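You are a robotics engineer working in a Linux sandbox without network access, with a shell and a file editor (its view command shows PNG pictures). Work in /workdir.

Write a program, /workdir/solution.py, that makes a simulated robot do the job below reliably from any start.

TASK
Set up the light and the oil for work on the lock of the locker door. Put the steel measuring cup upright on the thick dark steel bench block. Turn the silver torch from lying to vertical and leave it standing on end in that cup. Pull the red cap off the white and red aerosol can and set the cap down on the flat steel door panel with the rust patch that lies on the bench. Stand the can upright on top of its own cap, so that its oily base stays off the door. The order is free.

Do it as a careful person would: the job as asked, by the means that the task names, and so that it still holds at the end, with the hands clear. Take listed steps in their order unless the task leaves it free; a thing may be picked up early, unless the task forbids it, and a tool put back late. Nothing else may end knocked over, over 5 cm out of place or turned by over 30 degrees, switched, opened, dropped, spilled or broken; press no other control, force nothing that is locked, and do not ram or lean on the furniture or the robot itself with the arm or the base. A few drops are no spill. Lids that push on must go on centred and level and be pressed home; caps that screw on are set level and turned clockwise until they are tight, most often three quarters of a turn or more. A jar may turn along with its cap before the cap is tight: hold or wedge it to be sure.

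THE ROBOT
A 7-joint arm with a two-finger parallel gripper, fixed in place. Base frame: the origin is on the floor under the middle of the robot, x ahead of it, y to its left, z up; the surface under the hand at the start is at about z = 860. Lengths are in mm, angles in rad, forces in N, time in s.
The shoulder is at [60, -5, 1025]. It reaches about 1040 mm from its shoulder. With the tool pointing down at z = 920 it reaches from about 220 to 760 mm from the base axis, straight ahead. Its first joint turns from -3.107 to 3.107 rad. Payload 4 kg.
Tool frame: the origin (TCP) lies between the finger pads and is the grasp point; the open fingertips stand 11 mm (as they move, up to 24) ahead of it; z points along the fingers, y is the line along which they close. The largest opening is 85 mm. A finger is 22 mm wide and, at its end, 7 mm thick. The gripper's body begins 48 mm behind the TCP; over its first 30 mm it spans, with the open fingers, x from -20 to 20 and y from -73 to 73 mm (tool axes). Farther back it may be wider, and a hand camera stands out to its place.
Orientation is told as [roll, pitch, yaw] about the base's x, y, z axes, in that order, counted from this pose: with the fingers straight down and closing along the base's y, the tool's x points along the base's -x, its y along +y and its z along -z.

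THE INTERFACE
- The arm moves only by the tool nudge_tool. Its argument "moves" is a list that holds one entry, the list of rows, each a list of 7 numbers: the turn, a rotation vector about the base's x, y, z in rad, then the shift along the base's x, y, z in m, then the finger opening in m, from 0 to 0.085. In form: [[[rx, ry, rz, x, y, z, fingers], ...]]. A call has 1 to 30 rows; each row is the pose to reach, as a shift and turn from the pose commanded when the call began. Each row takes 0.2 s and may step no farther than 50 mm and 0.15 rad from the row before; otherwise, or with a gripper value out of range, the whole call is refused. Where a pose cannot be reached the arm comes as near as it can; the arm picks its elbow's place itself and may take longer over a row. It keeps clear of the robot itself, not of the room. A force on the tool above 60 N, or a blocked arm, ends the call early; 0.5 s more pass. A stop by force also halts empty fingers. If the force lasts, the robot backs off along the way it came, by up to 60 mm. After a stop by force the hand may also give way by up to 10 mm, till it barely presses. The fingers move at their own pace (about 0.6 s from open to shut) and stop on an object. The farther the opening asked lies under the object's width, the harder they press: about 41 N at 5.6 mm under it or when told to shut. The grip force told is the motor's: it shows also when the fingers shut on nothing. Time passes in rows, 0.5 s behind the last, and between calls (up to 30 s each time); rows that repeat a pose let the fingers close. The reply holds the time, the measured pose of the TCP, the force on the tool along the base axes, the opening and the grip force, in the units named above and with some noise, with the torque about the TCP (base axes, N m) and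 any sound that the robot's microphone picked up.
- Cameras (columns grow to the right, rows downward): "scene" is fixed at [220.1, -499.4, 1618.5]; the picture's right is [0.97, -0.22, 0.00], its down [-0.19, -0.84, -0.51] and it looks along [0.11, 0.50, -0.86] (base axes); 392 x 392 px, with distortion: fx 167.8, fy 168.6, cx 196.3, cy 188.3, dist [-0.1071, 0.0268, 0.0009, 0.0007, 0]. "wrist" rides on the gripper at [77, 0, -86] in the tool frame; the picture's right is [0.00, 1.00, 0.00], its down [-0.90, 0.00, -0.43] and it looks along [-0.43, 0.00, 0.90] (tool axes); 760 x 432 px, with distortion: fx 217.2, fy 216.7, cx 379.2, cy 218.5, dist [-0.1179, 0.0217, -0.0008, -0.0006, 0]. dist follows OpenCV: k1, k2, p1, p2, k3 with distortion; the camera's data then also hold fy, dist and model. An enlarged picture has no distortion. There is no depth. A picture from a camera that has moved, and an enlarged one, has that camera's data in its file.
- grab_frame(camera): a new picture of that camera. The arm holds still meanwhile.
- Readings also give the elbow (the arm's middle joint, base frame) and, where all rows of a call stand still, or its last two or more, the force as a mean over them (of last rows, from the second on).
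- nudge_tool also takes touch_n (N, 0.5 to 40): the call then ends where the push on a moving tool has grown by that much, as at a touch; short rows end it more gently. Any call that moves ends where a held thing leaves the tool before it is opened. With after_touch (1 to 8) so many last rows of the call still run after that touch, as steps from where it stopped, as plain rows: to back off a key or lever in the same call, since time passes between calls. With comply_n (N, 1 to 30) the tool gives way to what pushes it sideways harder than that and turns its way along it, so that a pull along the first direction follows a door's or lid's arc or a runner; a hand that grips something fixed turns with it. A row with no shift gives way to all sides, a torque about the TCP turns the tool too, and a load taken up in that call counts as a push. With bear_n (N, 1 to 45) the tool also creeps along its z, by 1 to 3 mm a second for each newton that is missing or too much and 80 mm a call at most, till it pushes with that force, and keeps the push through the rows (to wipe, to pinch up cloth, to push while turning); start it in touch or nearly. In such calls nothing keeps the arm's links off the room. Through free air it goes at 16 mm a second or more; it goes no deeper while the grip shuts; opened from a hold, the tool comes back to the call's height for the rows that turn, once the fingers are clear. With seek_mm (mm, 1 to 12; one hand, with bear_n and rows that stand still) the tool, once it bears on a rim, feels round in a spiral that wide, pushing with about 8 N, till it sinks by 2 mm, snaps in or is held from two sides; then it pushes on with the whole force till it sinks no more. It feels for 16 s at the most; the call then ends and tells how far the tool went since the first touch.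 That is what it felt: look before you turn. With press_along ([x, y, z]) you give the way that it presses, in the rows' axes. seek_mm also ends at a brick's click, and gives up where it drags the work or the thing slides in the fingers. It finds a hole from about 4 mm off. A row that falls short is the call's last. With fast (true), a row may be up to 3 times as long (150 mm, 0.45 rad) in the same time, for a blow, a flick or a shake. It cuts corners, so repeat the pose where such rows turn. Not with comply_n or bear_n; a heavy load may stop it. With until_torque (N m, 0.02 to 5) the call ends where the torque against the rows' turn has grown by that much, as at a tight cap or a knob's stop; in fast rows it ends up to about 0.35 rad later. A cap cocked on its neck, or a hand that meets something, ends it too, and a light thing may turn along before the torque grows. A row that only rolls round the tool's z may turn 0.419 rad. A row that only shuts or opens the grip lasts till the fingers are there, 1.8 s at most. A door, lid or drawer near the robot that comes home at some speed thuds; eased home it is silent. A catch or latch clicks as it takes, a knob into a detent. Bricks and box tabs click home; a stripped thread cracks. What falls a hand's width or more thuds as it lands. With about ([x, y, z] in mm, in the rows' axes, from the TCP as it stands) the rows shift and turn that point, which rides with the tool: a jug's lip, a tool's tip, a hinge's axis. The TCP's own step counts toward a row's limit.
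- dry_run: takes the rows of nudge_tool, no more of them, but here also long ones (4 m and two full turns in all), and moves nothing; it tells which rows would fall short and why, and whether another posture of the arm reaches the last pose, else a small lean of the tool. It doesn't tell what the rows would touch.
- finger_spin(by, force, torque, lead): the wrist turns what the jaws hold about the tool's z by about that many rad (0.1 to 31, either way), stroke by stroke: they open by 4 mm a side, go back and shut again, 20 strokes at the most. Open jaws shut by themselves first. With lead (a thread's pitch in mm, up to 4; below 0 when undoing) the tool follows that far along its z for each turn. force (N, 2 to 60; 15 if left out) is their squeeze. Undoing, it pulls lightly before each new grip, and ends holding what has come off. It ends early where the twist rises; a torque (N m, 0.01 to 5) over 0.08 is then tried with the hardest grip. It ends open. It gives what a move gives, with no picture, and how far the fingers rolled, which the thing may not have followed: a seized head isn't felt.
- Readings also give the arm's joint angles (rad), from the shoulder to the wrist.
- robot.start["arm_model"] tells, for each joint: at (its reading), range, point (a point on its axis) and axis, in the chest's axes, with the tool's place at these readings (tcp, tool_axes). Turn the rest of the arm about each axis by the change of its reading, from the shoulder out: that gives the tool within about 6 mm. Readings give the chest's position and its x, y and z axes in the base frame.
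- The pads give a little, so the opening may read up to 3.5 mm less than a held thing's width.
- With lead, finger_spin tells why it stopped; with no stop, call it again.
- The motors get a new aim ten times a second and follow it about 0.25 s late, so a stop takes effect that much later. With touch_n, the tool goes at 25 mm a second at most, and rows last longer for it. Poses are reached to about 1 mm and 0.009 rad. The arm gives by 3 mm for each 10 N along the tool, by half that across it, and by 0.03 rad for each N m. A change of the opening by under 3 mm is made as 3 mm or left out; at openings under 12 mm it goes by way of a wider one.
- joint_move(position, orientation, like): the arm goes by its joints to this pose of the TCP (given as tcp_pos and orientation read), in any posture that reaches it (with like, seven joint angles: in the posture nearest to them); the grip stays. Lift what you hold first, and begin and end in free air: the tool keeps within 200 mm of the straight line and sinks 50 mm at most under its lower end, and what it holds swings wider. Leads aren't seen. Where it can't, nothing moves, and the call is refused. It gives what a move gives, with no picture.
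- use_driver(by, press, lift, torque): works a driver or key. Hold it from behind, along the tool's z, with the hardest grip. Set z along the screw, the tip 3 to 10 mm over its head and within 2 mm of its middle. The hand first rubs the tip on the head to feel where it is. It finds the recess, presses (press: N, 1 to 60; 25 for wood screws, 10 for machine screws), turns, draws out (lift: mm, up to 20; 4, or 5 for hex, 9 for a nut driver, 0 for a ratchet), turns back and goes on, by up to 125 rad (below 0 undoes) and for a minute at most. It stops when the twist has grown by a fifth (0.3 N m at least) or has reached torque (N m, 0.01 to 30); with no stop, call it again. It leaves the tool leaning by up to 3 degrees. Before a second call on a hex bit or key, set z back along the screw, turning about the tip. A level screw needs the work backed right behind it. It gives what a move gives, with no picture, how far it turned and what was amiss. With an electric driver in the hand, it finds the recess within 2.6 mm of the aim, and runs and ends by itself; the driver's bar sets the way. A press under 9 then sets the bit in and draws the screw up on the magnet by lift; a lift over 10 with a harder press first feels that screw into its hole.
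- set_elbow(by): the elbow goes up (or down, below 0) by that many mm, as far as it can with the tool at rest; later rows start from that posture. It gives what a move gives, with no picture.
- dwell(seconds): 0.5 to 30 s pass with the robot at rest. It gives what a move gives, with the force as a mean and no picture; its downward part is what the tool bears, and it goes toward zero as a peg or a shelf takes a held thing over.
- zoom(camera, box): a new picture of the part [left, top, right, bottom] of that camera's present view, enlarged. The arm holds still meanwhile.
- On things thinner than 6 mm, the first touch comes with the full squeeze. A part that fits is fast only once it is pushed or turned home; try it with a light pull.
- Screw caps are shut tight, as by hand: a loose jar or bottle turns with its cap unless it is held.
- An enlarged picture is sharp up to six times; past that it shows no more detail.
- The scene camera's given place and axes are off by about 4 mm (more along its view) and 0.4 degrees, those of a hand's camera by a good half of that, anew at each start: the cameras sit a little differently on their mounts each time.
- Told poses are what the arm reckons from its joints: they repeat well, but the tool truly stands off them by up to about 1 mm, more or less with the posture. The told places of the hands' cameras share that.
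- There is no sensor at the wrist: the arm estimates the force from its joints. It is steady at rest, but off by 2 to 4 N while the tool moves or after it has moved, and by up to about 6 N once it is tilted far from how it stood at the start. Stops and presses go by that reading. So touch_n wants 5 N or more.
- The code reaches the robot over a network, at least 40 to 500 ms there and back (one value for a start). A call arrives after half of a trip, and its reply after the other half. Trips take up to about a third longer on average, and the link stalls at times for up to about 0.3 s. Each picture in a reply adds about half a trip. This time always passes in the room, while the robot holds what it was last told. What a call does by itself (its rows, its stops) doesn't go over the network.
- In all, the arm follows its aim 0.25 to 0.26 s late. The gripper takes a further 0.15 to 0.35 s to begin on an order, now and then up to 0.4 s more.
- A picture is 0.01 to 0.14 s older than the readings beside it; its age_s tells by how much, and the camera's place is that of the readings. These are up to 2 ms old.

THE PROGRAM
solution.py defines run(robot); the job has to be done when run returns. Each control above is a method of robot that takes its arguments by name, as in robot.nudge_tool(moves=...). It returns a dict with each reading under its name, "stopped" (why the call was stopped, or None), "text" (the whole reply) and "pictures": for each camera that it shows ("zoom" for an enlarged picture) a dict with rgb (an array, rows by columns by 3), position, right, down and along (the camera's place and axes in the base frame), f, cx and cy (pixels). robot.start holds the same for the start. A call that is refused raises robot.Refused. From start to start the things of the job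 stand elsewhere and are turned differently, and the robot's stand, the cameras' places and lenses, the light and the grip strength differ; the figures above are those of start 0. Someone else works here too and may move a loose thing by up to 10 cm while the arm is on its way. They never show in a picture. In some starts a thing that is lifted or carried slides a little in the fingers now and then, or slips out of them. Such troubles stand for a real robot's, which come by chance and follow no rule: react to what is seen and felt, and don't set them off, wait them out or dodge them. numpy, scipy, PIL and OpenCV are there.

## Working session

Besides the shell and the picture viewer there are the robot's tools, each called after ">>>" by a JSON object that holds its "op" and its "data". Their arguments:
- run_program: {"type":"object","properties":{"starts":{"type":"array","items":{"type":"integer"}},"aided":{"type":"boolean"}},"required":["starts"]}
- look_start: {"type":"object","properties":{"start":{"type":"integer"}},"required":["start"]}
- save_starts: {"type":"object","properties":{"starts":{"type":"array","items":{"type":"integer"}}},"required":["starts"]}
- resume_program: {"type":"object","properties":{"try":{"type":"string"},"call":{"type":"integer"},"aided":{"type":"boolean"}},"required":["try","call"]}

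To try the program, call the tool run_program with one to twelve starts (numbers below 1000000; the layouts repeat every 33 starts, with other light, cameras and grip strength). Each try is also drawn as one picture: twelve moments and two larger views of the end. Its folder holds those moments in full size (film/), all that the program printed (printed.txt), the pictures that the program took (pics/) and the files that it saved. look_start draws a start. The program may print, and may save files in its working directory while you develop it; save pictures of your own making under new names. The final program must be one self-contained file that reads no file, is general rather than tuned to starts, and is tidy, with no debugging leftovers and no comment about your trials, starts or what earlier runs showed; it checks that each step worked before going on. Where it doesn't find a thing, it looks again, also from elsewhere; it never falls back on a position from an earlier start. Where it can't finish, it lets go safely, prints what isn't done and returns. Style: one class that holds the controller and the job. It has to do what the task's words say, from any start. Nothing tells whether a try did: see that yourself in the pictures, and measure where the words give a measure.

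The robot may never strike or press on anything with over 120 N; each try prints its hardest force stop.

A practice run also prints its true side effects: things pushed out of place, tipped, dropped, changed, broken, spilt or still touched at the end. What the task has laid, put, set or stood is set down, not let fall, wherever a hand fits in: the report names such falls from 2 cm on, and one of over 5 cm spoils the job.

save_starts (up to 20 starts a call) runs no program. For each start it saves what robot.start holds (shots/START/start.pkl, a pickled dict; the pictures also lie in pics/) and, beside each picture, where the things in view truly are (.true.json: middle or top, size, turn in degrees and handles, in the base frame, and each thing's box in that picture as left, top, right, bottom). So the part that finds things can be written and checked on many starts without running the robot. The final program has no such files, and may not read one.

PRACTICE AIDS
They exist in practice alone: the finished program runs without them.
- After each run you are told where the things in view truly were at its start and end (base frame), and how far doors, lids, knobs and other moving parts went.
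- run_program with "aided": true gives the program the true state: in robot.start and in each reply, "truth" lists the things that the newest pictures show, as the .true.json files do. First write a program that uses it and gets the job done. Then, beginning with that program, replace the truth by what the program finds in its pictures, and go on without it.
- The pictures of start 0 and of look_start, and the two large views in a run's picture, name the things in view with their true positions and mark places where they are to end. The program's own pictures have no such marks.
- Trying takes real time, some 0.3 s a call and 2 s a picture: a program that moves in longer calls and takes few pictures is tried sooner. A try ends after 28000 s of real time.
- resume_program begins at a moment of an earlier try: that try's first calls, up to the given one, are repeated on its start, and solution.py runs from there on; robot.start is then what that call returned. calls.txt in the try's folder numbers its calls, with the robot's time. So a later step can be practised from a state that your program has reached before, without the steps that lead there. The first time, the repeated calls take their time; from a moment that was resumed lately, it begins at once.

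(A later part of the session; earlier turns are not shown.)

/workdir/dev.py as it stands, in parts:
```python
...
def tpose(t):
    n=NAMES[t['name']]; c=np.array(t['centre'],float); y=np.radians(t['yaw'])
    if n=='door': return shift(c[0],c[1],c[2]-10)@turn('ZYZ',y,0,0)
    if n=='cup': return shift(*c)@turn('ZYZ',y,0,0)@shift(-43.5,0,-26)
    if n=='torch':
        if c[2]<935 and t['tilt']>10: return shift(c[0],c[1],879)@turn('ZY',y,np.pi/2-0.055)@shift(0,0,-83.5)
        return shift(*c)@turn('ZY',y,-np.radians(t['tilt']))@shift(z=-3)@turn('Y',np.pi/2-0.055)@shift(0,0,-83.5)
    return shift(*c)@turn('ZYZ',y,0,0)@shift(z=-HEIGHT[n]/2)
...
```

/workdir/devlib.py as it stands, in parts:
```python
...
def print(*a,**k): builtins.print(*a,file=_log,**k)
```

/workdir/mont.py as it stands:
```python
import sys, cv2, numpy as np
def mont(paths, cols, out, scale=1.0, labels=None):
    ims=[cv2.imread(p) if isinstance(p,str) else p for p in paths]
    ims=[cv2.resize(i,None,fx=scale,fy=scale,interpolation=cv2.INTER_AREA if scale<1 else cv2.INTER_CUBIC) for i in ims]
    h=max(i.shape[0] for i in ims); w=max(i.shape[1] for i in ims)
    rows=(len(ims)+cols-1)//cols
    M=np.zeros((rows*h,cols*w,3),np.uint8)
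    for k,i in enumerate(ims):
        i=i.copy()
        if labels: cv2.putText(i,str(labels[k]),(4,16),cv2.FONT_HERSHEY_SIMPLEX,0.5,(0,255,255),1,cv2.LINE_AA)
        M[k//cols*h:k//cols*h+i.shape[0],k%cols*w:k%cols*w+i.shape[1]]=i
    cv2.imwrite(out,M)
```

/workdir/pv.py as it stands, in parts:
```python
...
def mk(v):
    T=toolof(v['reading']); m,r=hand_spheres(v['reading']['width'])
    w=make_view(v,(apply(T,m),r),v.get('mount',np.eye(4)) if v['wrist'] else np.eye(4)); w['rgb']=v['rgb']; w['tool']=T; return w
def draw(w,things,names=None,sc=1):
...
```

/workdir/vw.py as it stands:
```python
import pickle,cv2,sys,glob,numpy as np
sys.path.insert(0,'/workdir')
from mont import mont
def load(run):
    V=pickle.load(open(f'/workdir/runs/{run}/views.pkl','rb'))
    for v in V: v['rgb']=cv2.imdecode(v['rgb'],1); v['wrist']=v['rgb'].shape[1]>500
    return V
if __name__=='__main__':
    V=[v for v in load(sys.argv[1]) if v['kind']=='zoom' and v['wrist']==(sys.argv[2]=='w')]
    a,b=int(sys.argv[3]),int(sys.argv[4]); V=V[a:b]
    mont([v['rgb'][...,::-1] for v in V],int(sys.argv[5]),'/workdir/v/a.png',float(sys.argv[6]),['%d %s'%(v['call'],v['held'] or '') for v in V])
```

```bash
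cd /workdir && sed -n 1,290p parts/d_job.py
```

```text
class Job:
    """Drives the arm through the job. A step that goes wrong raises RuntimeError."""

    def __init__(self, robot):
        self.robot = robot
        self.things = {}        # name -> pose
        self.homes = {}         # name -> pose when first seen
        self.placed = set()     # names of the things that were set down in their places
        self.capped = True      # whether the cap sits on the can
        self.held = None        # name of the thing in the fingers
        self.in_hand = None     # its pose in the tool frame
        self.walls = []         # (point, normal) of planes that the hand stays in front of
        self.mount = np.eye(4)  # how the hand's camera sits off its told place
        self.opening = OPEN
        self.note(robot.start)
        self.look()

    # ---------------------------------------------------------------- moving the arm

    def note(self, reply):
        self.reply = reply
        self.tool = (shift(*reply["tcp_pos"]) @ turn("ZYX", *reply["orientation"][::-1])
                     @ np.diag([-1.0, 1, -1, 1]))
        if self.held:
            self.things[self.held] = self.tool @ self.in_hand

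    def rows(self, poses, **settings):
        """Runs tool poses as rows. Tells whether a touch ended them."""
        poses = [step for a, b in zip([self.tool, *poses], poses) for step in between(a, b, 48, 0.145)]
        for first in range(0, len(poses), 30):
            part = poses[first:first + 30]
            rows = [[*Rotation.from_matrix(pose[:3, :3] @ self.tool[:3, :3].T).as_rotvec(),
                     *(pose[:3, 3] - self.tool[:3, 3]) / 1000, self.opening / 1000] for pose in part]
            self.note(self.robot.nudge_tool(moves=[np.array(rows).tolist()], **settings))
            stopped = self.reply["stopped"] or ""
            if self.held and ("left the tool" in stopped or not self.gripping(self.held)):
                name, self.held = self.held, None
                raise RuntimeError(f"the {name} has left the fingers")
            if "as much as was asked" in stopped:
                return True
            if stopped and gap(self.tool, part[-1])[0] > 4:
                raise RuntimeError(f"the arm {stopped}")
        return False

    def gripping(self, name):
        return self.reply["width"] > SHUT[name] + 1.5 and self.reply["grasp_force"] > 8

    def fingers(self, opening):
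        self.opening = min(opening, OPEN)
        self.rows([self.tool] * 2)

    @staticmethod
    def reachable(pose):
        """The pose, leaned away from the robot as far as it takes to reach out to it."""
        heading, leans = azimuth(pose[:3, 3]), np.arange(0, 0.9, 0.005)
        leaned = turn("ZYZ", heading, -leans, -heading) @ pose
        leaned[:, :3, 3] = pose[:3, 3]
        joints = joints_of(leaned)
        excess = 9 * (joints[:, 2] < JOINT_LOW[2]) + np.maximum(joints[:, 4] - JOINT_HIGH[4], 0)
        return leaned[np.argmin(excess + 0.6 * leans)]

    def straight(self, goal, step=20.0, **settings):
        """Moves the TCP along a line. Tells whether a touch ended the move."""
        return self.rows([self.reachable(pose) for pose in between(self.tool, goal, step, 0.05)], **settings)

    def clearance(self, poses, opening, skip=(), load=None, floor=BENCH + CLUTTER):
        """Least distance of the hand, and of a load in it, from all that is known."""
        middles, radii = hand_spheres(opening)
        if load is not None:
            middles, radii = np.vstack([middles, load]), np.r_[radii, np.zeros(len(load))]
        points = apply(poses, middles)
        floors = np.where(radii > 15, BENCH + CLUTTER, floor)
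        free = np.minimum(points[..., 2] - floors, np.linalg.norm(points[..., :2] - SHOULDER[:2], axis=-1) - 90)
        for point, normal in self.walls:
            free = np.minimum(free, (points - point) @ normal)
        for name, pose in self.things.items():
            if name not in skip:
                free = np.minimum(free, distance_to(name, pose, points))
        return (free - radii).min(-1)

    def room(self, poses):
        """The clearance of the hand as it is, with what it holds."""
        if self.held:
            return self.clearance(poses, self.reply["width"], (self.held,), apply(self.in_hand, POINTS[self.held][::2]))
        return self.clearance(poses, max(self.opening, self.reply["width"]))

    def travel(self, goal):
        """Goes to a pose by the joints, on the lowest way that is clear."""
        goal, ways = self.reachable(goal), []
        for rise in (0, 25, 50, 80, 120, 170, 230):
            top = min(self.tool[2, 3], goal[2, 3]) + rise
            stops = [self.tool] + [self.reachable(shift(z=top - end[2, 3]) @ end) if top > end[2, 3] else end
                                   for end in (self.tool, goal)] + [goal]
            joints = joints_of(np.array(stops))
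            joints[1:] = np.clip(joints[1:], JOINT_LOW, JOINT_HIGH)
            way = pose_of(np.vstack([np.linspace(a, b, 60) for a, b in zip(joints, joints[1:])]))
            free = self.room(way)
            wanted = [free[end] - 2 + 0.15 * np.linalg.norm(way[:, :3, 3] - way[end, :3, 3], axis=1) for end in (0, -1)]
            ways.append((min(np.min(free - np.minimum(np.minimum(*wanted), 18)), 0), -rise, way))
        lack, _, way = max(ways, key=lambda entry: entry[:2])
        if lack < -10:
            raise RuntimeError("there is no clear way")
        pace = (30, 0.1) if self.held else (42, 0.13)
        reached = np.r_[0, np.cumsum(np.max(np.array([gap(a, b) for a, b in zip(way, way[1:])]) / pace, axis=1))]
        count, ease = int(reached[-1]) + 4, min(0.9, reached[-1] / 2)
        marks = np.interp(np.arange(count) + 1, [0, 2, count - 2, count], [0, ease, reached[-1] - ease, reached[-1]])
        self.rows(list(pose_of(np.stack([np.interp(marks, reached, angles) for angles in joints_of(way).T], -1))))
        sag = SHOULDER[2] + UPPER_ARM * np.cos(joints_of(self.tool)[1]) - self.reply["elbow"][2]
        if sag > 12:
            self.note(self.robot.set_elbow(by=float(sag)))

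    def unwind(self, goal):
        """Goes to a pose high over the bench and takes the plain posture there."""
        angles = Rotation.from_matrix(goal[:3, :3] @ np.diag([-1.0, 1, -1])).as_euler("xyz")
        self.note(self.robot.joint_move(position=goal[:3, 3].tolist(), orientation=angles.tolist(),
                                        like=np.insert(joints_of(goal), 2, 0).tolist()))

    # ---------------------------------------------------------------- looking

    def picture(self, camera):
        height, width = self.robot.start["pictures"][camera]["rgb"].shape[:2]
        return self.robot.zoom(camera=camera, box=[0, 0, width, height])["pictures"]["zoom"]

    def spheres(self, tool):
        middles, radii = hand_spheres(self.reply["width"])
        return apply(tool, middles), radii

    def look(self):
        """Takes a new view with the hand's camera."""
        self.view = make_view(self.picture("wrist"), self.spheres(self.tool), self.mount)
        self.eye = np.linalg.inv(self.tool) @ self.view["pose"]
        if self.held in SLACK and upright(self.things[self.held]):
            self.follow(self.held)
        return self.view

    def follow(self, name):
        """Notes how the held thing sits in the fingers, where it may have turned or slid down."""
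        found = [(max(evidence([self.view], name, self.things), 1.5 * FAINT), self.things[name])]
        for drop in (0, 12, 24, 36) if name == "can" else (0,):
            start = shift(z=-drop) @ self.things[name]
            pose = fit([self.view], name, {**self.things, name: start}, SLACK[name], self.tool)
            found.append((evidence([self.view], name, {**self.things, name: pose}) - 0.003 * drop, pose))
        self.things[name] = max(found, key=lambda entry: entry[0])[1]
        self.in_hand = np.linalg.inv(self.tool) @ self.things[name]

    def possible(self, name, pose):
        """Whether a thing could rest at a pose: borne by something and inside nothing."""
        points, middle = apply(pose, POINTS[name]), middle_of(name, pose)
        low, high = points[:, 2].min(), points[:, 2].max()
        borne = low < BENCH + 8 or name in SLABS or name == "cap" and self.capped
        for other, where in self.things.items():
            if other not in (name, self.held):
                borne = borne or distance_to(other, where, np.array([*middle[:2], low - 0.5])) < 4
                probes = middle + 0.8 * (points - middle)
                probes[:, 2] = np.clip(apply(where, POINTS[other])[:, 2].max() - 0.5, low + 8, max(high, low + 8))
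                nested = {name, other} in ({"cap", "can"}, {"cup", "torch"}) and upright(pose) and upright(where)
                if not nested and distance_to(other, where, probes).min() < 0:
                    return False
        return borne

    def locate(self, views, name, guesses, reach, least=SURE):
        """Finds a thing within reach of the guessed poses; at its known pose the least evidence will do."""
        known = self.things.get(name)
        others = {other: pose for other, pose in self.things.items() if not (self.capped and other == "can")}
        found = []
        self.found = [(0, 0, None)]
        for guess in guesses:
            likely = candidates(views, name, guess, reach)
            for likeness, start in likely + [(likely[0][0] + 0.25, guess)] * (guess is known):
                if start is known or self.possible(name, start):
                    leaning = len(views) > 1 and name == "torch" and 0.1 < abs(start[2, 2]) < 0.7
                    pose = fit(views, name, {**others, name: start}, 4 * (FREE if leaning else FLAT))
                    sureness = evidence(views, name, {**others, name: pose}) - 0.05 * leaning
                    self.found.append((sureness + 0.25 * likeness, sureness, pose))
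                    if sureness > (least if start is known else SURE):
                        far = 0 if known is None else np.clip(apart(name, known, pose) / 500 - 0.24, 0, 0.2)
                        found.append((sureness + 0.25 * likeness - far, pose if sureness > SURE else known))
        if found:
            self.things[name] = pose = max(found, key=lambda entry: entry[0])[1]
            if name == "cap":
                self.capped = pose[2, 3] > BENCH + CAP_SEAT - 10
                if self.capped:
                    self.things["can"] = pose @ shift(z=-CAP_SEAT)
        return bool(found)

    def spot(self, name, least=2 * FAINT):
        """Looks for a thing near its known pose in the last view. Gives how far it has moved."""
        known = self.things[name]
        if not self.locate([self.view], name, [known], 130, least):
            return np.inf
        return apart(name, known, self.things[name])

    def overviews(self, heading, distance, first_move):
        """Views from high over the bench: round a heading, then on along the bench to the right."""
        for swing, farther, spin in ((0.1, 0, 1.2), (0, 0, 0), (-0.35, 0, -1.2), (-0.8, 70, 0),
                                     (-1.15, 70, 0), (-0.4, 100, 0), (0.2, 100, 0), (0.4, 0, 0.6)):
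            pose = (shift(*SHOULDER[:2]) @ turn("Z", heading + swing) @ shift(distance + farther, 0, BENCH + 370)
                    @ facing(spin, 0.3))
            if self.room(self.reachable(pose)) > 20 and (self.walls or swing < 0.15):
                first_move(self.reachable(pose))
                first_move = self.travel
                yield self.look()

    def survey(self):
        """Finds all things, and how the hand's camera sits on its mount."""
        middle = shift(*SHOULDER[:2]) @ turn("Z", azimuth(self.tool[:3, 3])) @ shift(350, 0, BENCH)
        guesses = {"cap": middle @ shift(z=CAP_SEAT), "door": middle, "block": middle, "cup": middle,
                   "torch": middle @ RESTS["torch"][0]}
        scene = make_view(self.picture("scene"), self.spheres(self.tool), np.eye(4))
        likeness, cap = max((candidates([view], "cap", guesses["cap"], 600)[0] for view in (self.view, scene)),
                            key=lambda entry: entry[0])
        self.first = likeness, cap
        views = []
        for view in self.overviews(azimuth((cap if likeness > 0.55 else self.tool)[:3, 3]), 400, self.unwind):
            views.append(view)
            if len(views) < 4:
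                continue
            for name, guess in guesses.items():
                if name == "torch" and self.things:
                    self.align(views)
                if name not in self.things:
                    self.locate(views, name, [guess], 850)
            if "door" in self.things:
                door = self.things["door"]
                behind = door[:3, 1] * np.sign((door[:3, 3] - SHOULDER) @ door[:3, 1])
                left = np.cross([0, 0, 1], behind)
                self.walls = [(door[:3, 3] + TO_CABINET * left, -left), (door[:3, 3] + TO_LOCKER * behind, -behind)]
            if len(self.things) == len(SHAPES):
                break
        self.homes = dict(self.things)

    def align(self, views):
        """Fits the camera's mounting error and the places of the things to views of them at rest."""
        things = {name: pose for name, pose in self.things.items() if name != "can"}
        self.mount, things = calibrate(views, things)
        self.things.update(things)
        if "cap" in things:
            self.things["can"] = things["cap"] @ shift(z=-CAP_SEAT)

    def search(self, name):
        """Looks from high up for a thing that is not where it was thought to be."""
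        last = self.things[name]
        if name == "cap" and self.capped:
            guesses = [shift(*last[:2, 3], BENCH + CAP_SEAT)]
        else:
            levels = [0] + [HEIGHT[slab] for slab in SLABS if name not in SLABS]
            guesses = [shift(*last[:2, 3], BENCH + level) @ rest for level in levels for rest in RESTS[name]]
            guesses += [shift(*last[:2, 3], BENCH) @ lean for lean in LEANS if name == "torch"]
            if name in ("cap", "can", "torch"):
                other, level = ("can", CAP_SEAT) if name == "cap" else (SUPPORT[name], SEAT[name])
                guesses += [shift(*self.things[other][:3, 3]) @ shift(z=level)] if other in self.things else []
        views = []
        distance = np.clip(np.linalg.norm(last[:2, 3] - SHOULDER[:2]) - 100, 380, 500)
        for view in self.overviews(azimuth(last[:3, 3]), distance, self.travel):
            views.append(view)
            if len(views) >= 3 and self.locate(views, name, guesses, 350 if len(views) < 5 else 700):
                return
        raise RuntimeError(f"the {name} is nowhere to be seen")

    def in_sight(self, name, tool):
        """The share of a thing that the hand's camera sees from a tool pose."""
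        eye, points = tool @ self.eye, apply(self.things[name], SHAPES[name][0])
        others = {other: tool @ self.in_hand if other == self.held else pose
                  for other, pose in self.things.items() if other != name}
        return np.mean(project({**self.view, "pose": eye}, points)[2]
                       & ~hidden(eye[:3, 3], points, self.spheres(tool), others))

    def go_to_see(self, name, poses, costs):
        """Goes to that one of the tool poses which shows a thing best for its cost."""
        poses = np.array([self.reachable(pose) for pose in poses])
        costs = costs + np.minimum(self.strain(poses), 5) + np.maximum(15 - self.room(poses), 0) / 5
        best = min(np.argsort(costs)[:30], key=lambda i: costs[i] - 10 * min(self.in_sight(name, poses[i]), 0.6))
        self.travel(poses[best])
        self.look()

    # ---------------------------------------------------------------- choosing grips and places

    @staticmethod
    def strain(poses):
        """A cost that grows as the joints near their limits; endless past them."""
        joints = joints_of(poses)
        margin = np.minimum(joints - JOINT_LOW, JOINT_HIGH - joints)
        cost = (np.maximum(0.35 - margin, 0) ** 2).sum(-1) * 8 + 0.15 * np.abs(joints[..., [3, 5]]).sum(-1)
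        return np.where(margin.min(-1) > 0, cost, np.inf)

    def crowding(self, poses, name):
        """A cost that grows as the hand, on its way to a grip, nears other things; endless where it meets them."""
        back = np.array([shift(z=-z) for z in (0, 35, 70)])
```

```bash
cd /workdir && sed -n 290,570p parts/d_job.py; cat dev.py sm.py lg.sh st.py
```

```text
        back = np.array([shift(z=-z) for z in (0, 35, 70)])
        skip = (name, "door", self.capped and "can") if name == "cap" else (name,)
        free = self.clearance(poses[:, None] @ back, OPENING[name], skip, floor=BENCH - 8).min(-1)
        return np.where(free > 3, (np.maximum(30 - free, 0) / 15) ** 2, np.inf)

    def grips_of(self, name):
        """Tool poses in the thing's frame, with their costs."""
        spins = (0, np.pi)
        if name == "cap" and self.capped:
            return options((shift(z=CAP_GRIP) @ facing(a), 0) for a in around(24))
        if name == "cap" and upright(self.things[name]):
            return options((shift(z=28) @ facing(a, tilt), 2 * tilt) for a in around(24) for tilt in (0, 0.25, 0.5))
        if name == "cap":
            return options((shift(z=26) @ facing(a, 0.75) @ turn("Z", spin), 0) for a in around(24) for spin in spins)
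        if name == "cup":
            return options((turn("Z", a) @ shift(35, 0, 42) @ facing(side), np.cos(a) / 2)
                           for a in around(24) if np.cos(a) < 0.6 for side in (np.pi / 2, -np.pi / 2))
        if name == "can":
            return options((shift(z=103) @ facing(a, tilt) @ turn("Z", spin) @ shift(z=-3),
                            2 * abs(tilt - 0.9) + 3 * (spin == 0))
                           for a in around(24) for tilt in (0.8, 0.9, 1.05, 1.2) for spin in spins)
        return options((shift(z=87) @ facing(a, tilt) @ turn("Z", spin) @ shift(z=-depth),
                        1.5 * abs(tilt - 1.1) + 0.2 * depth + (spin == 0))
                       for a in around(48) for tilt in (1.0, 1.15, 1.3, 1.45, 1.6, 1.75, 1.95, 2.15)
                       for spin in spins for depth in (6, 8, 10))

    def goals_of(self, name):
        """Poses in which the thing may end, with their costs."""
        seat = self.things[SUPPORT[name]] @ shift(z=SEAT[name])
        heading = azimuth(seat[:3, 3])
        if name == "cap":
            spots = [(seat @ shift(x, y), (x / 120) ** 2 + (y / 50) ** 2)
                     for x in (-70, -35, 0, 35, 70) for y in (-54, -42, -28, 0, 28, 42, 54)]
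            return options((shift(*spot[:3, 3]) @ turn("ZYZ", heading, -lean, a), cost + 40 * lean)
                           for spot, cost in spots for lean in (0, 0.025, 0.05, 0.1, 0.2) for a in around(12))
        return options((shift(*seat[:3, 3]) @ turn("Z", heading + a), (1 - np.cos(a)) * (name == "cup"))
                       for a in around(24))

    def homes_of(self, name):
        """Poses in which the thing may be put back, with their costs."""
        return options((self.homes[name] @ turn("Z", a), 1 - np.cos(a))
                       for a in around(48) if name != "cup" or np.cos(a) > 0.9)

    def plan(self, name, goals, goal_costs):
        """The cheapest pair of a grip and one of the goals for a thing, held or not; None if there is none."""
        if self.held:
            grips, costs = np.linalg.inv(self.in_hand)[None], np.zeros(1)
        else:
            grips, costs = self.grips_of(name)
            costs += self.strain(self.things[name] @ grips) + self.crowding(self.things[name] @ grips, name)
            best = np.argsort(costs)[:100]
            grips, costs = grips[best], costs[best]
        places = goals @ grips[:, None]
        swing = np.abs(joints_of(places) - joints_of(self.things[name] @ grips)[:, None]).sum(-1)
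        total = (costs[:, None] + goal_costs + self.strain(places) + 0.1 * swing).ravel()
        best = np.argsort(total)[:3000]
        total = total[best] + self.crowding(places.reshape(-1, 4, 4)[best], name)
        if not np.isfinite(total.min()):
            return None
        grip, goal = divmod(best[total.argmin()], len(goals))
        return grips[grip], goals[goal]

    # ---------------------------------------------------------------- taking and setting down

    def approach(self, name, grip):
        """Brings the open fingers round a thing, looking again on the way. Tells whether it stayed put."""
        self.travel(self.things[name] @ grip @ shift(z=-100))
        self.look()
        moved = self.spot(name)
        if moved < 20:
            self.straight(self.things[name] @ grip @ shift(z=-55))
            self.look()
            moved = self.spot(name)
            if moved < 10:
                pick = self.things[name] @ grip
                self.straight(pick @ shift(z=-45))
                if not self.straight(pick, step=5, touch_n=TOUCH) or gap(self.tool, pick)[0] < 4:
                    self.look()
                    moved = self.spot(name)
                    if moved < 8:
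                        self.straight(pick)
                        self.things[name] = pick @ np.linalg.inv(grip)
                        return True
            self.straight(self.tool @ shift(z=-70))
        if moved > 30:
            self.search(name)
        return False

    def grip(self, name, opening):
        in_hand = np.linalg.inv(self.tool) @ self.things[name]
        self.fingers(opening)
        if not self.gripping(name):
            raise RuntimeError(f"the fingers missed the {name}")
        self.held, self.in_hand = name, in_hand
        self.placed.discard(name)

    def take(self, name):
        self.opening = OPENING[name]
        for _ in range(5):
            plan = self.plan(name, *self.goals_of(name)) or self.plan(name, *self.homes_of(name))
            if not plan:
                raise RuntimeError(f"there is no grip for the {name}")
            if self.approach(name, plan[0]):
                break
        else:
            raise RuntimeError(f"the fingers cannot get round the {name}")
        top = self.tool[2, 3] + LIFT
        if name == "cap" and self.capped:
            self.pull_cap()
            self.opening = SHUT[name]
        else:
            self.grip(name, SHUT[name])
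        self.straight(shift(z=top - self.tool[2, 3]) @ self.tool, step=10)
        self.look()

    def pull_cap(self):
        """Pries the cap off: as the fingers shut on it, their tips push the can's shoulder away."""
        pick = shift(z=BENCH + CAP_SEAT + CAP_GRIP - self.tool[2, 3]) @ self.tool
        for offset in CAP_TRIES:
            self.straight(shift(z=offset) @ pick)
            self.grip("cap", 0.0)
            if offset > 1 or "pop" in self.reply["text"]:
                before, start = self.look(), self.tool
                self.straight(shift(z=16) @ start, step=3)
                if can_stayed(before, self.look(), self.things["can"], self.tool @ np.linalg.inv(start)):
                    self.capped = False
                    return
                self.straight(shift(z=-1) @ start, step=2, touch_n=TOUCH)
            self.held = None
            self.things["cap"] = self.things["can"] @ shift(z=CAP_SEAT)
            self.fingers(80.0)
        raise RuntimeError("the cap does not come off")

    def carry(self, name):
        """Brings the held thing to where its support is in sight. Gives its goal in the support's frame, if any."""
        below = SUPPORT[name]
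        for _ in range(5):
            known, plan = self.things[below], self.plan(name, *self.goals_of(name))
            if not plan or not self.done(below):
                return None
            grip, goal = plan
            over = shift(z=OVER[name]) @ goal @ grip
            heading = np.arctan2(over[1, 2], over[0, 2])
            self.go_to_see(below, *options(
                (shift(*turn("Z", heading)[:3, :3] @ (-back, side, up)) @ over, np.linalg.norm((back, side, up)) / 100)
                for back in (0, 60, 120, 180) for side in (0, -70, 70, -130, 130) for up in (25, 60)))
            moved = self.spot(below, FAINT)
            if moved < 20 and self.done(below):
                return np.linalg.inv(known) @ goal
            if moved == np.inf:
                self.search(below)
        raise RuntimeError(f"the {below} does not stay in place")

    def put(self, name):
        """Sets the held thing down on its support, aiming anew from each look, and lets go."""
        below, goal = SUPPORT[name], self.carry(name)
        if goal is None:
            self.put_back()
            raise RuntimeError(f"the {name} needs a new grip")

        def place():
            return self.things[below] @ goal @ np.linalg.inv(self.in_hand)

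        if gap(self.tool, shift(z=OVER[name]) @ place())[0] > 30:
            self.travel(shift(z=OVER[name]) @ place())
            self.look()
        self.straight(shift(z=OVER[name]) @ place())
        for tries in range(4):
            self.straight(shift(z=OVER[name] / 2) @ place(), step=10)
            self.look()
            if self.in_sight(below, self.tool) > 0.25 and self.spot(below, FAINT) > 12:
                self.straight(shift(z=OVER[name]) @ self.tool)
                raise RuntimeError(f"the {below} has moved")
            self.straight(shift(z=OVER[name] / 2 - 2) @ place())
            touched = self.straight(shift(z=-16) @ place(), step=2, touch_n=TOUCH)
            self.look()
            off = np.linalg.inv(self.things[below] @ goal) @ self.things[name]
            if (touched and -12 < off[2, 3] < 20 and off[2, 2] > np.cos(0.05 + 0.03 * tries)
                    and np.hypot(*off[:2, 3]) < min(0.7 * PLAY[name][1], 15) + 2 * tries):
                break
            self.straight(shift(z=10) @ self.tool)
        else:
            self.straight(shift(z=OVER[name]) @ self.tool)
            raise RuntimeError(f"the {name} does not come to stand on the {below}")
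        pose = self.things[name]
        self.release(shift(*pose[:2, 3], self.things[below][2, 3] + SEAT[name]) @ level(pose))
        self.check(name)

    def put_back(self):
        """Sets the held thing down where it was first seen."""
        grip, goal = self.plan(self.held, *self.homes_of(self.held)) or (np.linalg.inv(self.in_hand), self.homes[self.held])
        self.travel(shift(z=LIFT) @ goal @ grip)
        self.straight(shift(z=-15) @ goal @ grip, step=3, touch_n=TOUCH)
        self.release(goal)

    def release(self, pose):
        """Lets the held thing come to rest at a pose, draws the hand back and looks."""
        name, self.held = self.held, None
        self.things[name] = pose
        self.fingers(OPENING[name])
        self.straight(self.tool @ shift(z=-100), step=12)
        self.look()

    def check(self, name):
        """Sees whether a thing that was set down stands in its place, from elsewhere if need be."""
        below = SUPPORT[name]
        self.placed.discard(name)
        if self.spot(name) == np.inf:
            self.go_round(name)
            if self.spot(name) == np.inf:
                self.search(name)
        if self.in_sight(below, self.tool) > 0.25:
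            self.spot(below, FAINT)
        self.placed.add(name)
        if not self.done(name):
            self.placed.discard(name)
            raise RuntimeError(f"the {name} is not in its place")

    def go_round(self, name):
        """Looks at a thing aslant, from another side."""
        middle = middle_of(name, self.things[name])
        poses = np.array([shift(*middle) @ facing(a, 0.7) @ turn("Z", spin) @ shift(z=-190)
                          for a in around(16) for spin in (0, np.pi)])
        swing = np.abs(joints_of(poses) - joints_of(self.tool)).sum(-1)
        self.go_to_see(name, poses, 0.3 * swing + 5 * (swing < 0.8))

    # ---------------------------------------------------------------- the job

    def done(self, name):
        """Whether a thing was set down in its place and, as last seen, still stands there."""
        if name in SLABS:
            return name in self.things
        if name not in self.placed:
            return False
        offset = (np.linalg.inv(self.things[SUPPORT[name]] @ shift(z=SEAT[name])) @ self.things[name])[:3, 3]
        return upright(self.things[name]) and all(np.abs(offset) < (*PLAY[name], 4))

    def recover(self, name):
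        """Draws the empty hand back after a mishap and looks where the thing is now."""
        if not self.held:
            self.fingers(max(OPENING[name], self.reply["width"]))
            self.straight(shift(z=30) @ self.tool @ shift(z=-70))
            self.search(name)

    def run(self):
        self.survey()
        mishaps = dict.fromkeys(SUPPORT, 0)
        for _ in range(30):
            due = [name for name, below in SUPPORT.items()
                   if name in self.things and self.done(below) and not self.done(name) and mishaps[name] < 5]
            name = self.held or (due[0] if due else "can")
            try:
                if self.held and name not in due:
                    self.put_back()
                elif due:
                    if not self.held:
                        self.take(name)
                    self.put(name)
                else:
                    if self.done(name):
                        self.go_round(name)
                        self.check(name)
                    break
            except (RuntimeError, self.robot.Refused) as error:
                print(f"While moving the {name}: {error}")
                mishaps[name] += 1
                try:
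                    self.recover(name)
                except (RuntimeError, self.robot.Refused) as error:
                    print(f"While looking for the {name}: {error}")
        for name, below in SUPPORT.items():
            if not self.done(name):
                print(f"Not done: the {name} does not stand on the {below}.")


def run(robot):
    Job(robot).run()
import sys, pickle, builtins, traceback, os
sys.path.insert(0,'/workdir')
import numpy as np
from core import *
import core
_log=open('log.txt','a',buffering=1)
def log(*a): builtins.print(*a,file=_log)
NAMES={'measuring cup':'cup','steel bench block':'block','torch':'torch','penetrating oil can':'can','locker box door panel':'door','lid':'cap'}
def tpose(t):
    n=NAMES[t['name']]; c=np.array(t['centre'],float); y=np.radians(t['yaw'])
    if n=='door': return shift(c[0],c[1],c[2]-10)@turn('ZYZ',y,0,0)
    if n=='cup': return shift(*c)@turn('ZYZ',y,0,0)@shift(-43.5,0,-26)
    if n=='torch':
        if c[2]<935 and t['tilt']>10: return shift(c[0],c[1],879)@turn('ZY',y,np.pi/2-0.055)@shift(0,0,-83.5)
        return shift(*c)@turn('ZY',y,-np.radians(t['tilt']))@shift(z=-3)@turn('Y',np.pi/2-0.055)@shift(0,0,-83.5)
    return shift(*c)@turn('ZYZ',y,0,0)@shift(z=-HEIGHT[n]/2)
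SKIP=('time','tcp_pos','orientation','wrist_force','ft_torque','width','grasp_force','joint angles','elbow','chest position','chest axes','mean force',"joints allow a turn about the tool's z of")
class Spy:
    def __init__(s,robot):
        s.r=robot; s.start=robot.start; s.Refused=robot.Refused; s.job=None; s.n=0; s.inh=(None,0); s.truth={}; s.pics=[]; s.take(robot.start,'start')
    def take(s,r,tag):
        s.moved=''
        for t in r.get('truth',[]):
            if t['name'] in NAMES:
                n=NAMES[t['name']]; o=s.truth.get(n); s.truth[n]=t
                if o and n!=(s.job and s.job.held) and (np.abs(np.subtract(o['centre'],t['centre'])).max()>2 or abs(o['tilt']-t['tilt'])>2 or abs((o['yaw']-t['yaw']+180)%360-180)>(4 if n!='torch' or t['tilt']<60 else 999)):
                    s.moved+=' MOVED %s %s dy%d t%d'%(n,np.subtract(t['centre'],o['centre']).astype(int).tolist(),(t['yaw']-o['yaw']+180)%360-180,t['tilt'])
        now={NAMES[t['name']]:t for t in r.get('truth',[]) if t['name'] in NAMES}
        for k,p in (r.get('pictures') or {}).items():
            s.pics.append(dict(p,kind=k,tag=tag,call=s.n,truth=now,reading={a:(r if 'tcp_pos' in r else s.job.reply if s.job else s.start)[a] for a in ('tcp_pos','orientation','width')},held=s.job and s.job.held,things=s.job and dict(s.job.things),mount=s.job.mount if s.job else np.eye(4)))
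        return now
    def __getattr__(s,k):
        f=getattr(s.r,k)
        def g(**a):
            r=f(**a); s.n+=1
            who=' '.join(x.name for x in traceback.extract_stack()[-6:-1] if x.name not in ('run','rows','<module>','g'))
            now=s.take(r,who)
            if k=='dry_run': return r
            h=s.job and s.job.held; x=''
            if h and h in now:
                T=shift(*r['tcp_pos'])@turn('ZYX',*r['orientation'][::-1])@np.diag([-1.,1,-1,1]) if 'tcp_pos' in r else s.job.tool
                x='| %s in hand %s y%d t%d'%(h,((np.array(now[h]['centre'])-T[:3,3])@T[:3,:3]).round(0),now[h]['yaw'],now[h]['tilt'])
            if h and h in now:
                v=(np.array(now[h]['centre'])-T[:3,3])@T[:3,:3]
                if s.inh[0]==h and np.abs(v-s.inh[1]).max()>2.5: x+=' SLID %s'%(v-s.inh[1]).round(0)
                s.inh=(h,v)
            elif not h: s.inh=(None,0)
            x+=s.moved
            if 'elbow' in r and 'can' in s.truth and s.truth['can']['tilt']<20 and h not in ('can','cap'):
                T=shift(*r['tcp_pos'])@turn('ZYX',*r['orientation'][::-1])@np.diag([-1.,1,-1,1])
                P=np.linspace(T[:3,3]-309*T[:3,2],r['elbow'],12)-s.truth['can']['centre']
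                d=np.hypot(np.maximum(np.hypot(P[:,0],P[:,1])-33,0),np.maximum(P[:,2]-81,0)).min()-46
                if d<50: x+=' FOREARM %d'%d
            if k in ('zoom','grab_frame'): log('%d %s %s'%(s.n,k,a.get('camera')),x)
            else: log('%d t%.0f %s'%(s.n,r['time'],who[-24:]),[round(v) for v in r['tcp_pos'][:2]]+r['tcp_pos'][2:],'q',np.round(r['joint angles'],1).tolist(),'F',[round(v) for v in r['wrist_force']],'w',r['width'],round(r['grasp_force']),(r['stopped'] or '')[:28],x,*[l for l in r['text'].split('\n') if l.split(':')[0] not in SKIP and not l.startswith(('stopped','truth'))])
            return r
        return g
    def save(s):
        import cv2
        for p in s.pics: p['rgb']=cv2.imencode('.png',p['rgb'])[1]
        pickle.dump(s.pics,open('views.pkl','wb'))
def err(n,T,t):
    G=tpose(t); mid=np.array([0,0,HEIGHT[n]/2,1]); d=(T@mid-G@mid)[:3]
    if n in('cap','can','torch'): a=np.degrees(np.arccos(np.clip(T[2,2],-1,1)))-t['tilt'] if n!='torch' else np.degrees(np.arccos(np.clip(T[:3,2]@G[:3,2],-1,1))) if t['centre'][2]<935 or T[2,2]>.9 and t['tilt']>80 else 0
    else:
        a=np.degrees(np.arctan2(T[1,0],T[0,0])-np.arctan2(G[1,0],G[0,0])); p=360 if n=='cup' else 180; a=(a+p/2)%p-p/2
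    return d,a
def caller(): return '.'.join(x.name for x in traceback.extract_stack()[-6:-2] if x.name not in ('run','go','<module>','spot','locate','look','_run','main'))
class Logged(Job):
    def off(s,n):
        t=s.robot.truth.get(n)
        if not t or n not in s.things: return ''
        d,a=err(n,s.things[n],t); return 'err %s %.0f%s'%(d.round(1).tolist(),a,' WRONG' if np.abs(d).max()>7.5 or abs(a)>8 else '')
    def locate(s,views,n,guesses,reach,least=SURE):
        if reach==850 and n=='cap': log('  SEE first %.2f'%s.first[0],(s.first[1][:2,3]-s.robot.truth['cap']['centre'][:2]).round() if s.robot.truth else '')
        ok=super().locate(views,n,guesses,reach,least); F=sorted(s.found,key=lambda e:-e[0]); b=F[0]
        o=[e for e in F[1:] if e[2] is None or apart(n,e[2],b[2])>12] or [(0,0)]
        log('  SEE',caller(),n,'%.2f m%.2f'%(b[1],b[0]-o[0][0]),s.off(n),'' if ok else 'UNSEEN'); return ok
    def look(s):
        v=super().look()
        if s.held: log('  HAND',caller(),s.held,'%.2f'%evidence([v],s.held,s.things),s.off(s.held))
        return v
    def align(s,views):
        super().align(views); log('  MOUNT',s.mount[:3,3].round(1),*[n+' '+s.off(n) for n in s.things if n!='can'])
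    def pull_cap(s):
        try: super().pull_cap()
        finally: log('  PULL',np.round(getattr(core.can_stayed,'last',0),3))
def go(cls,robot):
    core.print=lambda *a:(log('PRINT',*a),builtins.print(*a))
    spy=Spy(robot); job=cls(spy); spy.job=job
    try: job.run()
    except Exception as e:
        log('FAILED',traceback.format_exc()[-700:]); builtins.print('FAILED',repr(e))
    spy.save()
# one compact summary for each try of a run
import sys,glob,re,numpy as np
for d in sorted(glob.glob('runs/%s_start*'%sys.argv[1]),key=lambda d:int(d.split('start')[1])):
    L=open(d+'/log.txt').read().split('\n'); out=[]; low={}; closes=0
    for l in L:
        l=re.sub(r' q \[[^]]*\]| F \[[^]]*\]|stopped in row','',l).replace(', ',',').strip()
        m=re.match(r'SEE (\S+) (\w+) ([\d.]+) m([-\d.]+)',l)
        if m:
            k=m[2]; low[k]=min(low.get(k,(9,'')),(float(m[3]),m[1].split('.')[-1][:4]))
        if 'pull_cap grip fingers' in l:
            closes+=1
            if 'pop' in l: out.append('pop%d@%s'%(closes,re.search(r',([\d.]+)\]',l)[1]))
        if l.startswith('PULL'): out.append(l)
        if re.search('WRONG|UNSEEN|PRINT|FAILED|Error|FOREARM|left the tool|out of reach|snap|thud',l): out.append('\n   '+l[:150])
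        elif 'MOVED' in l and (not re.search(r'(grip|release) fingers',l) or max(map(abs,eval(re.search(r'MOVED \w+ (\[.*?\])',l)[1])))>5): out.append('\n   '+re.sub(r'\[.*?\] +w.*?MOVED','MOVED',l,count=1)[:130])
        elif 'SLID' in l: out.append('slid'+l[l.index('|')+1:][:4])
    print(d[5:],' '.join('%s%.2f%s'%(k,*v) for k,v in low.items()),*out[:int(sys.argv[2]) if sys.argv[2:] else 16])
# log lines of a try between two calls
awk -v a=$2 -v b=$3 '$1+0>0{n=$1} n>=a&&n<=b' runs/$1/log.txt | sed -E 's/ q \[[^]]*\]//; s/, /,/g; s/stopped in row//' | grep -vE '^[0-9]+ zoom wrist *$' | cut -c1-170
# offline test of search on the saved views of a try: run name firstcall count
from pv import *
from lt import job
for a in sys.argv[1:]:
    run,name,c0,cnt=a.split(':'); V=[v for v in load(run) if v['wrist'] and v['kind']=='zoom' and v['call']>=int(c0)][:int(cnt)]
    j=job(V[0]['things'],False,None); W=[mk(v) for v in V]; j.overviews=lambda *a:iter(W); j.travel=None; t=time.time()
    T=[v['truth'][name] for v in V if name in v['truth']]
    try: j.search(name); r='found'
    except RuntimeError: r='none'
    print(a,r,'%.0fs'%(time.time()-t),'true',T and (T[-1]['centre'],T[-1]['yaw'],T[-1]['tilt']))
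    for s,e,P in sorted(j.found,key=lambda e:-e[0])[:4]:
        if P is not None: print('   %.2f %.2f'%(s,e),middle_of(name,P).round(),P[:3,2].round(2))
    pickle.dump(j.things,open('/tmp/st.pkl','wb'))
```

```bash
cd /workdir && sh lg.sh 023_start18 118 150; ls runs/023_start18; cat ov.py pv.py
```

```text
118 t192 go put straight [106,546,975.0] F [0,-2,1] w 4.3 37  | cup in hand [ 27. -67.  29.] y92 t3
119 zoom wrist | cup in hand [ 27. -67.  29.] y92 t3
  HAND put cup 0.45 err [-1.9,1.4,2.4] -4
  SEE put block 0.84 m0.59 err [-0.3,-0.3,0.0] 0 
120 t193 go put straight [107,546,973.0] F [-1,-3,2] w 4.3 38  | cup in hand [ 27. -67.  29.] y91 t3
121 t196 go put straight [108,546,961.0] F [0,-2,2] w 4.3 38  9: the force  | cup in hand [ 27. -68.  28.] y91 t3
122 zoom wrist | cup in hand [ 27. -68.  28.] y91 t3
  HAND put cup 0.46 err [1.1,2.7,2.1] -3
123 t198 put release fingers [107,545,961.2] F [-1,-2,0] w 33.9 0   MOVED cup [-1,-2,0] dy1 t0
124 t200 put release straight [116,544,1061.1] F [1,-2,1] w 33.9 0  
  SEE put.check cup 0.54 m0.25 err [-1.3,2.2,0.0] 1 
  SEE put.check block 0.79 m0.59 err [-0.3,-0.0,0.0] 0 
126 t208 take approach travel [744,-94,982.2] F [2,-1,1] w 58.1 0  
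  SEE take.approach torch 0.56 m0.31 err [0.8,-1.2,-0.0] 0 
128 t210 take approach straight [740,-86,938.8] F [2,-2,1] w 58.1 0  
  SEE take.approach torch 0.52 m0.27 err [0.8,-1.2,-0.0] 0 
130 t212 take approach straight [739,-84,929.0] F [0,-3,2] w 58.1 0  
131 t214 take approach straight [737,-75,885.3] F [0,-3,1] w 58.1 0  
  SEE take.approach torch 0.45 m0.20 err [0.4,-1.1,-0.0] 0 
133 t216 take approach straight [737,-74,885.2] F [1,-1,2] w 58.1 0  
134 t218 take grip fingers [737,-75,886.1] F [2,-2,4] w 29.6 40  
135 t220 go take straight [737,-75,945.8] F [0,-4,0] w 29.6 40  | torch in hand [4. 1. 5.] y-77 t1
136 zoom wrist | torch in hand [4. 1. 5.] y-77 t1
  HAND take torch 0.55 err [-0.1,-1.1,0.6] 0
137 t227 t carry go_to_see travel [456,440,1134.8] F [2,-3,2] w 29.2 40  | torch in hand [5. 2. 6.] y-133 t56
138 t230 t carry go_to_see travel [230,538,1161.7] F [2,-3,5] w 0.0 31  11: the held  | torch in hand [173. 115. 158.] y175 t73 SLID [167. 113. 152.] MOVED cup [-28,17,0]
PRINT While moving the torch: the torch has left the fingers
139 t231 go recover fingers [231,538,1161.5] F [2,-3,5] w 57.7 0  
140 t233 go recover straight [289,512,1219.2] F [0,-4,5] w 57.7 0  
141 t237  search overviews travel [368,389,1229.7] F [2,-1,-2] w 57.7 0  
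143 t240  search overviews travel [570,248,1230.8] F [0,-3,-1] w 57.7 0  
145 t242  search overviews travel [623,57,1230.2] F [2,0,-2] w 57.7 0  
  SEE recover.search torch 0.37 m0.03 err [204.8,96.8,20.0] 45 WRONG 
147 t250 take approach travel [315,644,994.4] F [1,-1,-3] w 57.7 0  
  SEE take.approach torch 0.37 m0.13 err [207.3,96.4,20.0] 44 WRONG 
149 t252 take approach straight [336,637,954.8] F [2,0,-2] w 57.7 0  
  SEE take.approach torch 0.31 m0.08 err [207.3,96.4,20.0] 44 WRONG 
calls.txt
film
film.png
log.txt
pics
printed.txt
solution.py
views.pkl
# overlay of the program's belief (at the next picture) or the truth on chosen pictures: run:call:name[:t]
from pv import *
ims=[];lab=[]; cache={}
for a in sys.argv[2:]:
    run,call,name,*o=a.split(':'); V=cache.setdefault(run,None) or [v for v in load(run) if v['wrist'] and v['kind']=='zoom']; cache[run]=V
    i=min(range(len(V)),key=lambda i:abs(V[i]['call']-int(call))); v=V[i]; w=mk(v)
    th={n:tpose(t) for n,t in v['truth'].items()} if o else V[min(i+1,len(V)-1)]['things']
    if not o and v['held'] and v['held'] in th and i+1<len(V): th=dict(th); th[v['held']]=w['tool']@np.linalg.inv(toolof(V[i+1]['reading']))@th[v['held']]
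    im=draw(w,th,name.split(','),2); ims.append(im[:760,330:1190]); lab.append('%s %d'%(run[4:],v['call']))
mont(ims,int(sys.argv[1]),'/workdir/v/a.png',min(1,2.1/int(sys.argv[1])),lab)
from vw import *
import os,time; os.chdir('/tmp')
from dev import *
def toolof(r): return shift(*r['tcp_pos'])@turn('ZYX',*r['orientation'][::-1])@np.diag([-1.,1,-1,1])
def mk(v):
    T=toolof(v['reading']); m,r=hand_spheres(v['reading']['width'])
    w=make_view(v,(apply(T,m),r),v.get('mount',np.eye(4)) if v['wrist'] else np.eye(4)); w['rgb']=v['rgb']; w['tool']=T; return w
def draw(w,things,names=None,sc=1):
    im=cv2.resize((255*(w['rgb'][...,::-1]/255.)**0.7).astype('u1'),None,fx=sc,fy=sc,interpolation=cv2.INTER_CUBIC)
    for n in names or things:
        p,nr=outline(w,n,things)
        if not len(p): continue
        c,_=edges(w,n,p,nr); a=agreement(c,np.zeros(len(p)),1.0)
        for (u,v),g in zip(project(w,p)[0],a): cv2.circle(im,(int((u+.5)*sc),int((v+.5)*sc)),0 if sc<2 else 1,(0,255,0) if g>.4 else (255,0,255),-1)
    return im
```

```bash
cd /workdir && cat vw.py; python - <<'E'
from pv import *
V=[v for v in load('023_start18') if v['wrist'] and v['kind']=='zoom' and 141<=v['call']<=147]
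ims=[]
for v in V:
    ims.append(draw(mk(v),{n:tpose(t) for n,t in v['truth'].items() if n!='torch'},None,1)); print(v['call'],{n:(t['centre'],t['yaw'],t['tilt']) for n,t in v['truth'].items()}, v['rgb'].shape)
mont(ims,2,'/workdir/v/a.png',1,[str(v['call']) for v in V])
E
```

```text
import pickle,cv2,sys,glob,numpy as np
sys.path.insert(0,'/workdir')
from mont import mont
def load(run):
    V=pickle.load(open(f'/workdir/runs/{run}/views.pkl','rb'))
    for v in V: v['rgb']=cv2.imdecode(v['rgb'],1); v['wrist']=v['rgb'].shape[1]>500
    return V
if __name__=='__main__':
    V=[v for v in load(sys.argv[1]) if v['kind']=='zoom' and v['wrist']==(sys.argv[2]=='w')]
    a,b=int(sys.argv[3]),int(sys.argv[4]); V=V[a:b]
    mont([v['rgb'][...,::-1] for v in V],int(sys.argv[5]),'/workdir/v/a.png',float(sys.argv[6]),['%d %s'%(v['call'],v['held'] or '') for v in V])
142 {'cup': ([54.0, 631.0, 936.0], 70.0, 0), 'block': ([83.0, 573.0, 885.0], 50.0, 0), 'torch': ([156.0, 530.0, 912.0], 175.0, 73), 'can': ([450.0, 582.0, 1006.0], 78.0, 0), 'door': ([466.0, 645.0, 870.0], -47.0, 90), 'cap': ([448.0, 583.0, 903.0], 50.0, 0)} (434, 760, 3)
144 {'cup': ([54.0, 631.0, 936.0], 70.0, 0), 'block': ([83.0, 573.0, 885.0], 50.0, 0), 'torch': ([156.0, 530.0, 912.0], 175.0, 73), 'can': ([450.0, 582.0, 1006.0], 78.0, 0), 'door': ([466.0, 645.0, 870.0], -47.0, 90), 'cap': ([448.0, 583.0, 903.0], 50.0, 0)} (434, 760, 3)
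146 {'cup': ([54.0, 631.0, 936.0], 70.0, 0), 'block': ([83.0, 573.0, 885.0], 50.0, 0), 'torch': ([156.0, 530.0, 912.0], 175.0, 73), 'can': ([450.0, 582.0, 1006.0], 78.0, 0), 'door': ([466.0, 645.0, 870.0], -47.0, 90), 'cap': ([448.0, 583.0, 903.0], 50.0, 0)} (434, 760, 3)
```

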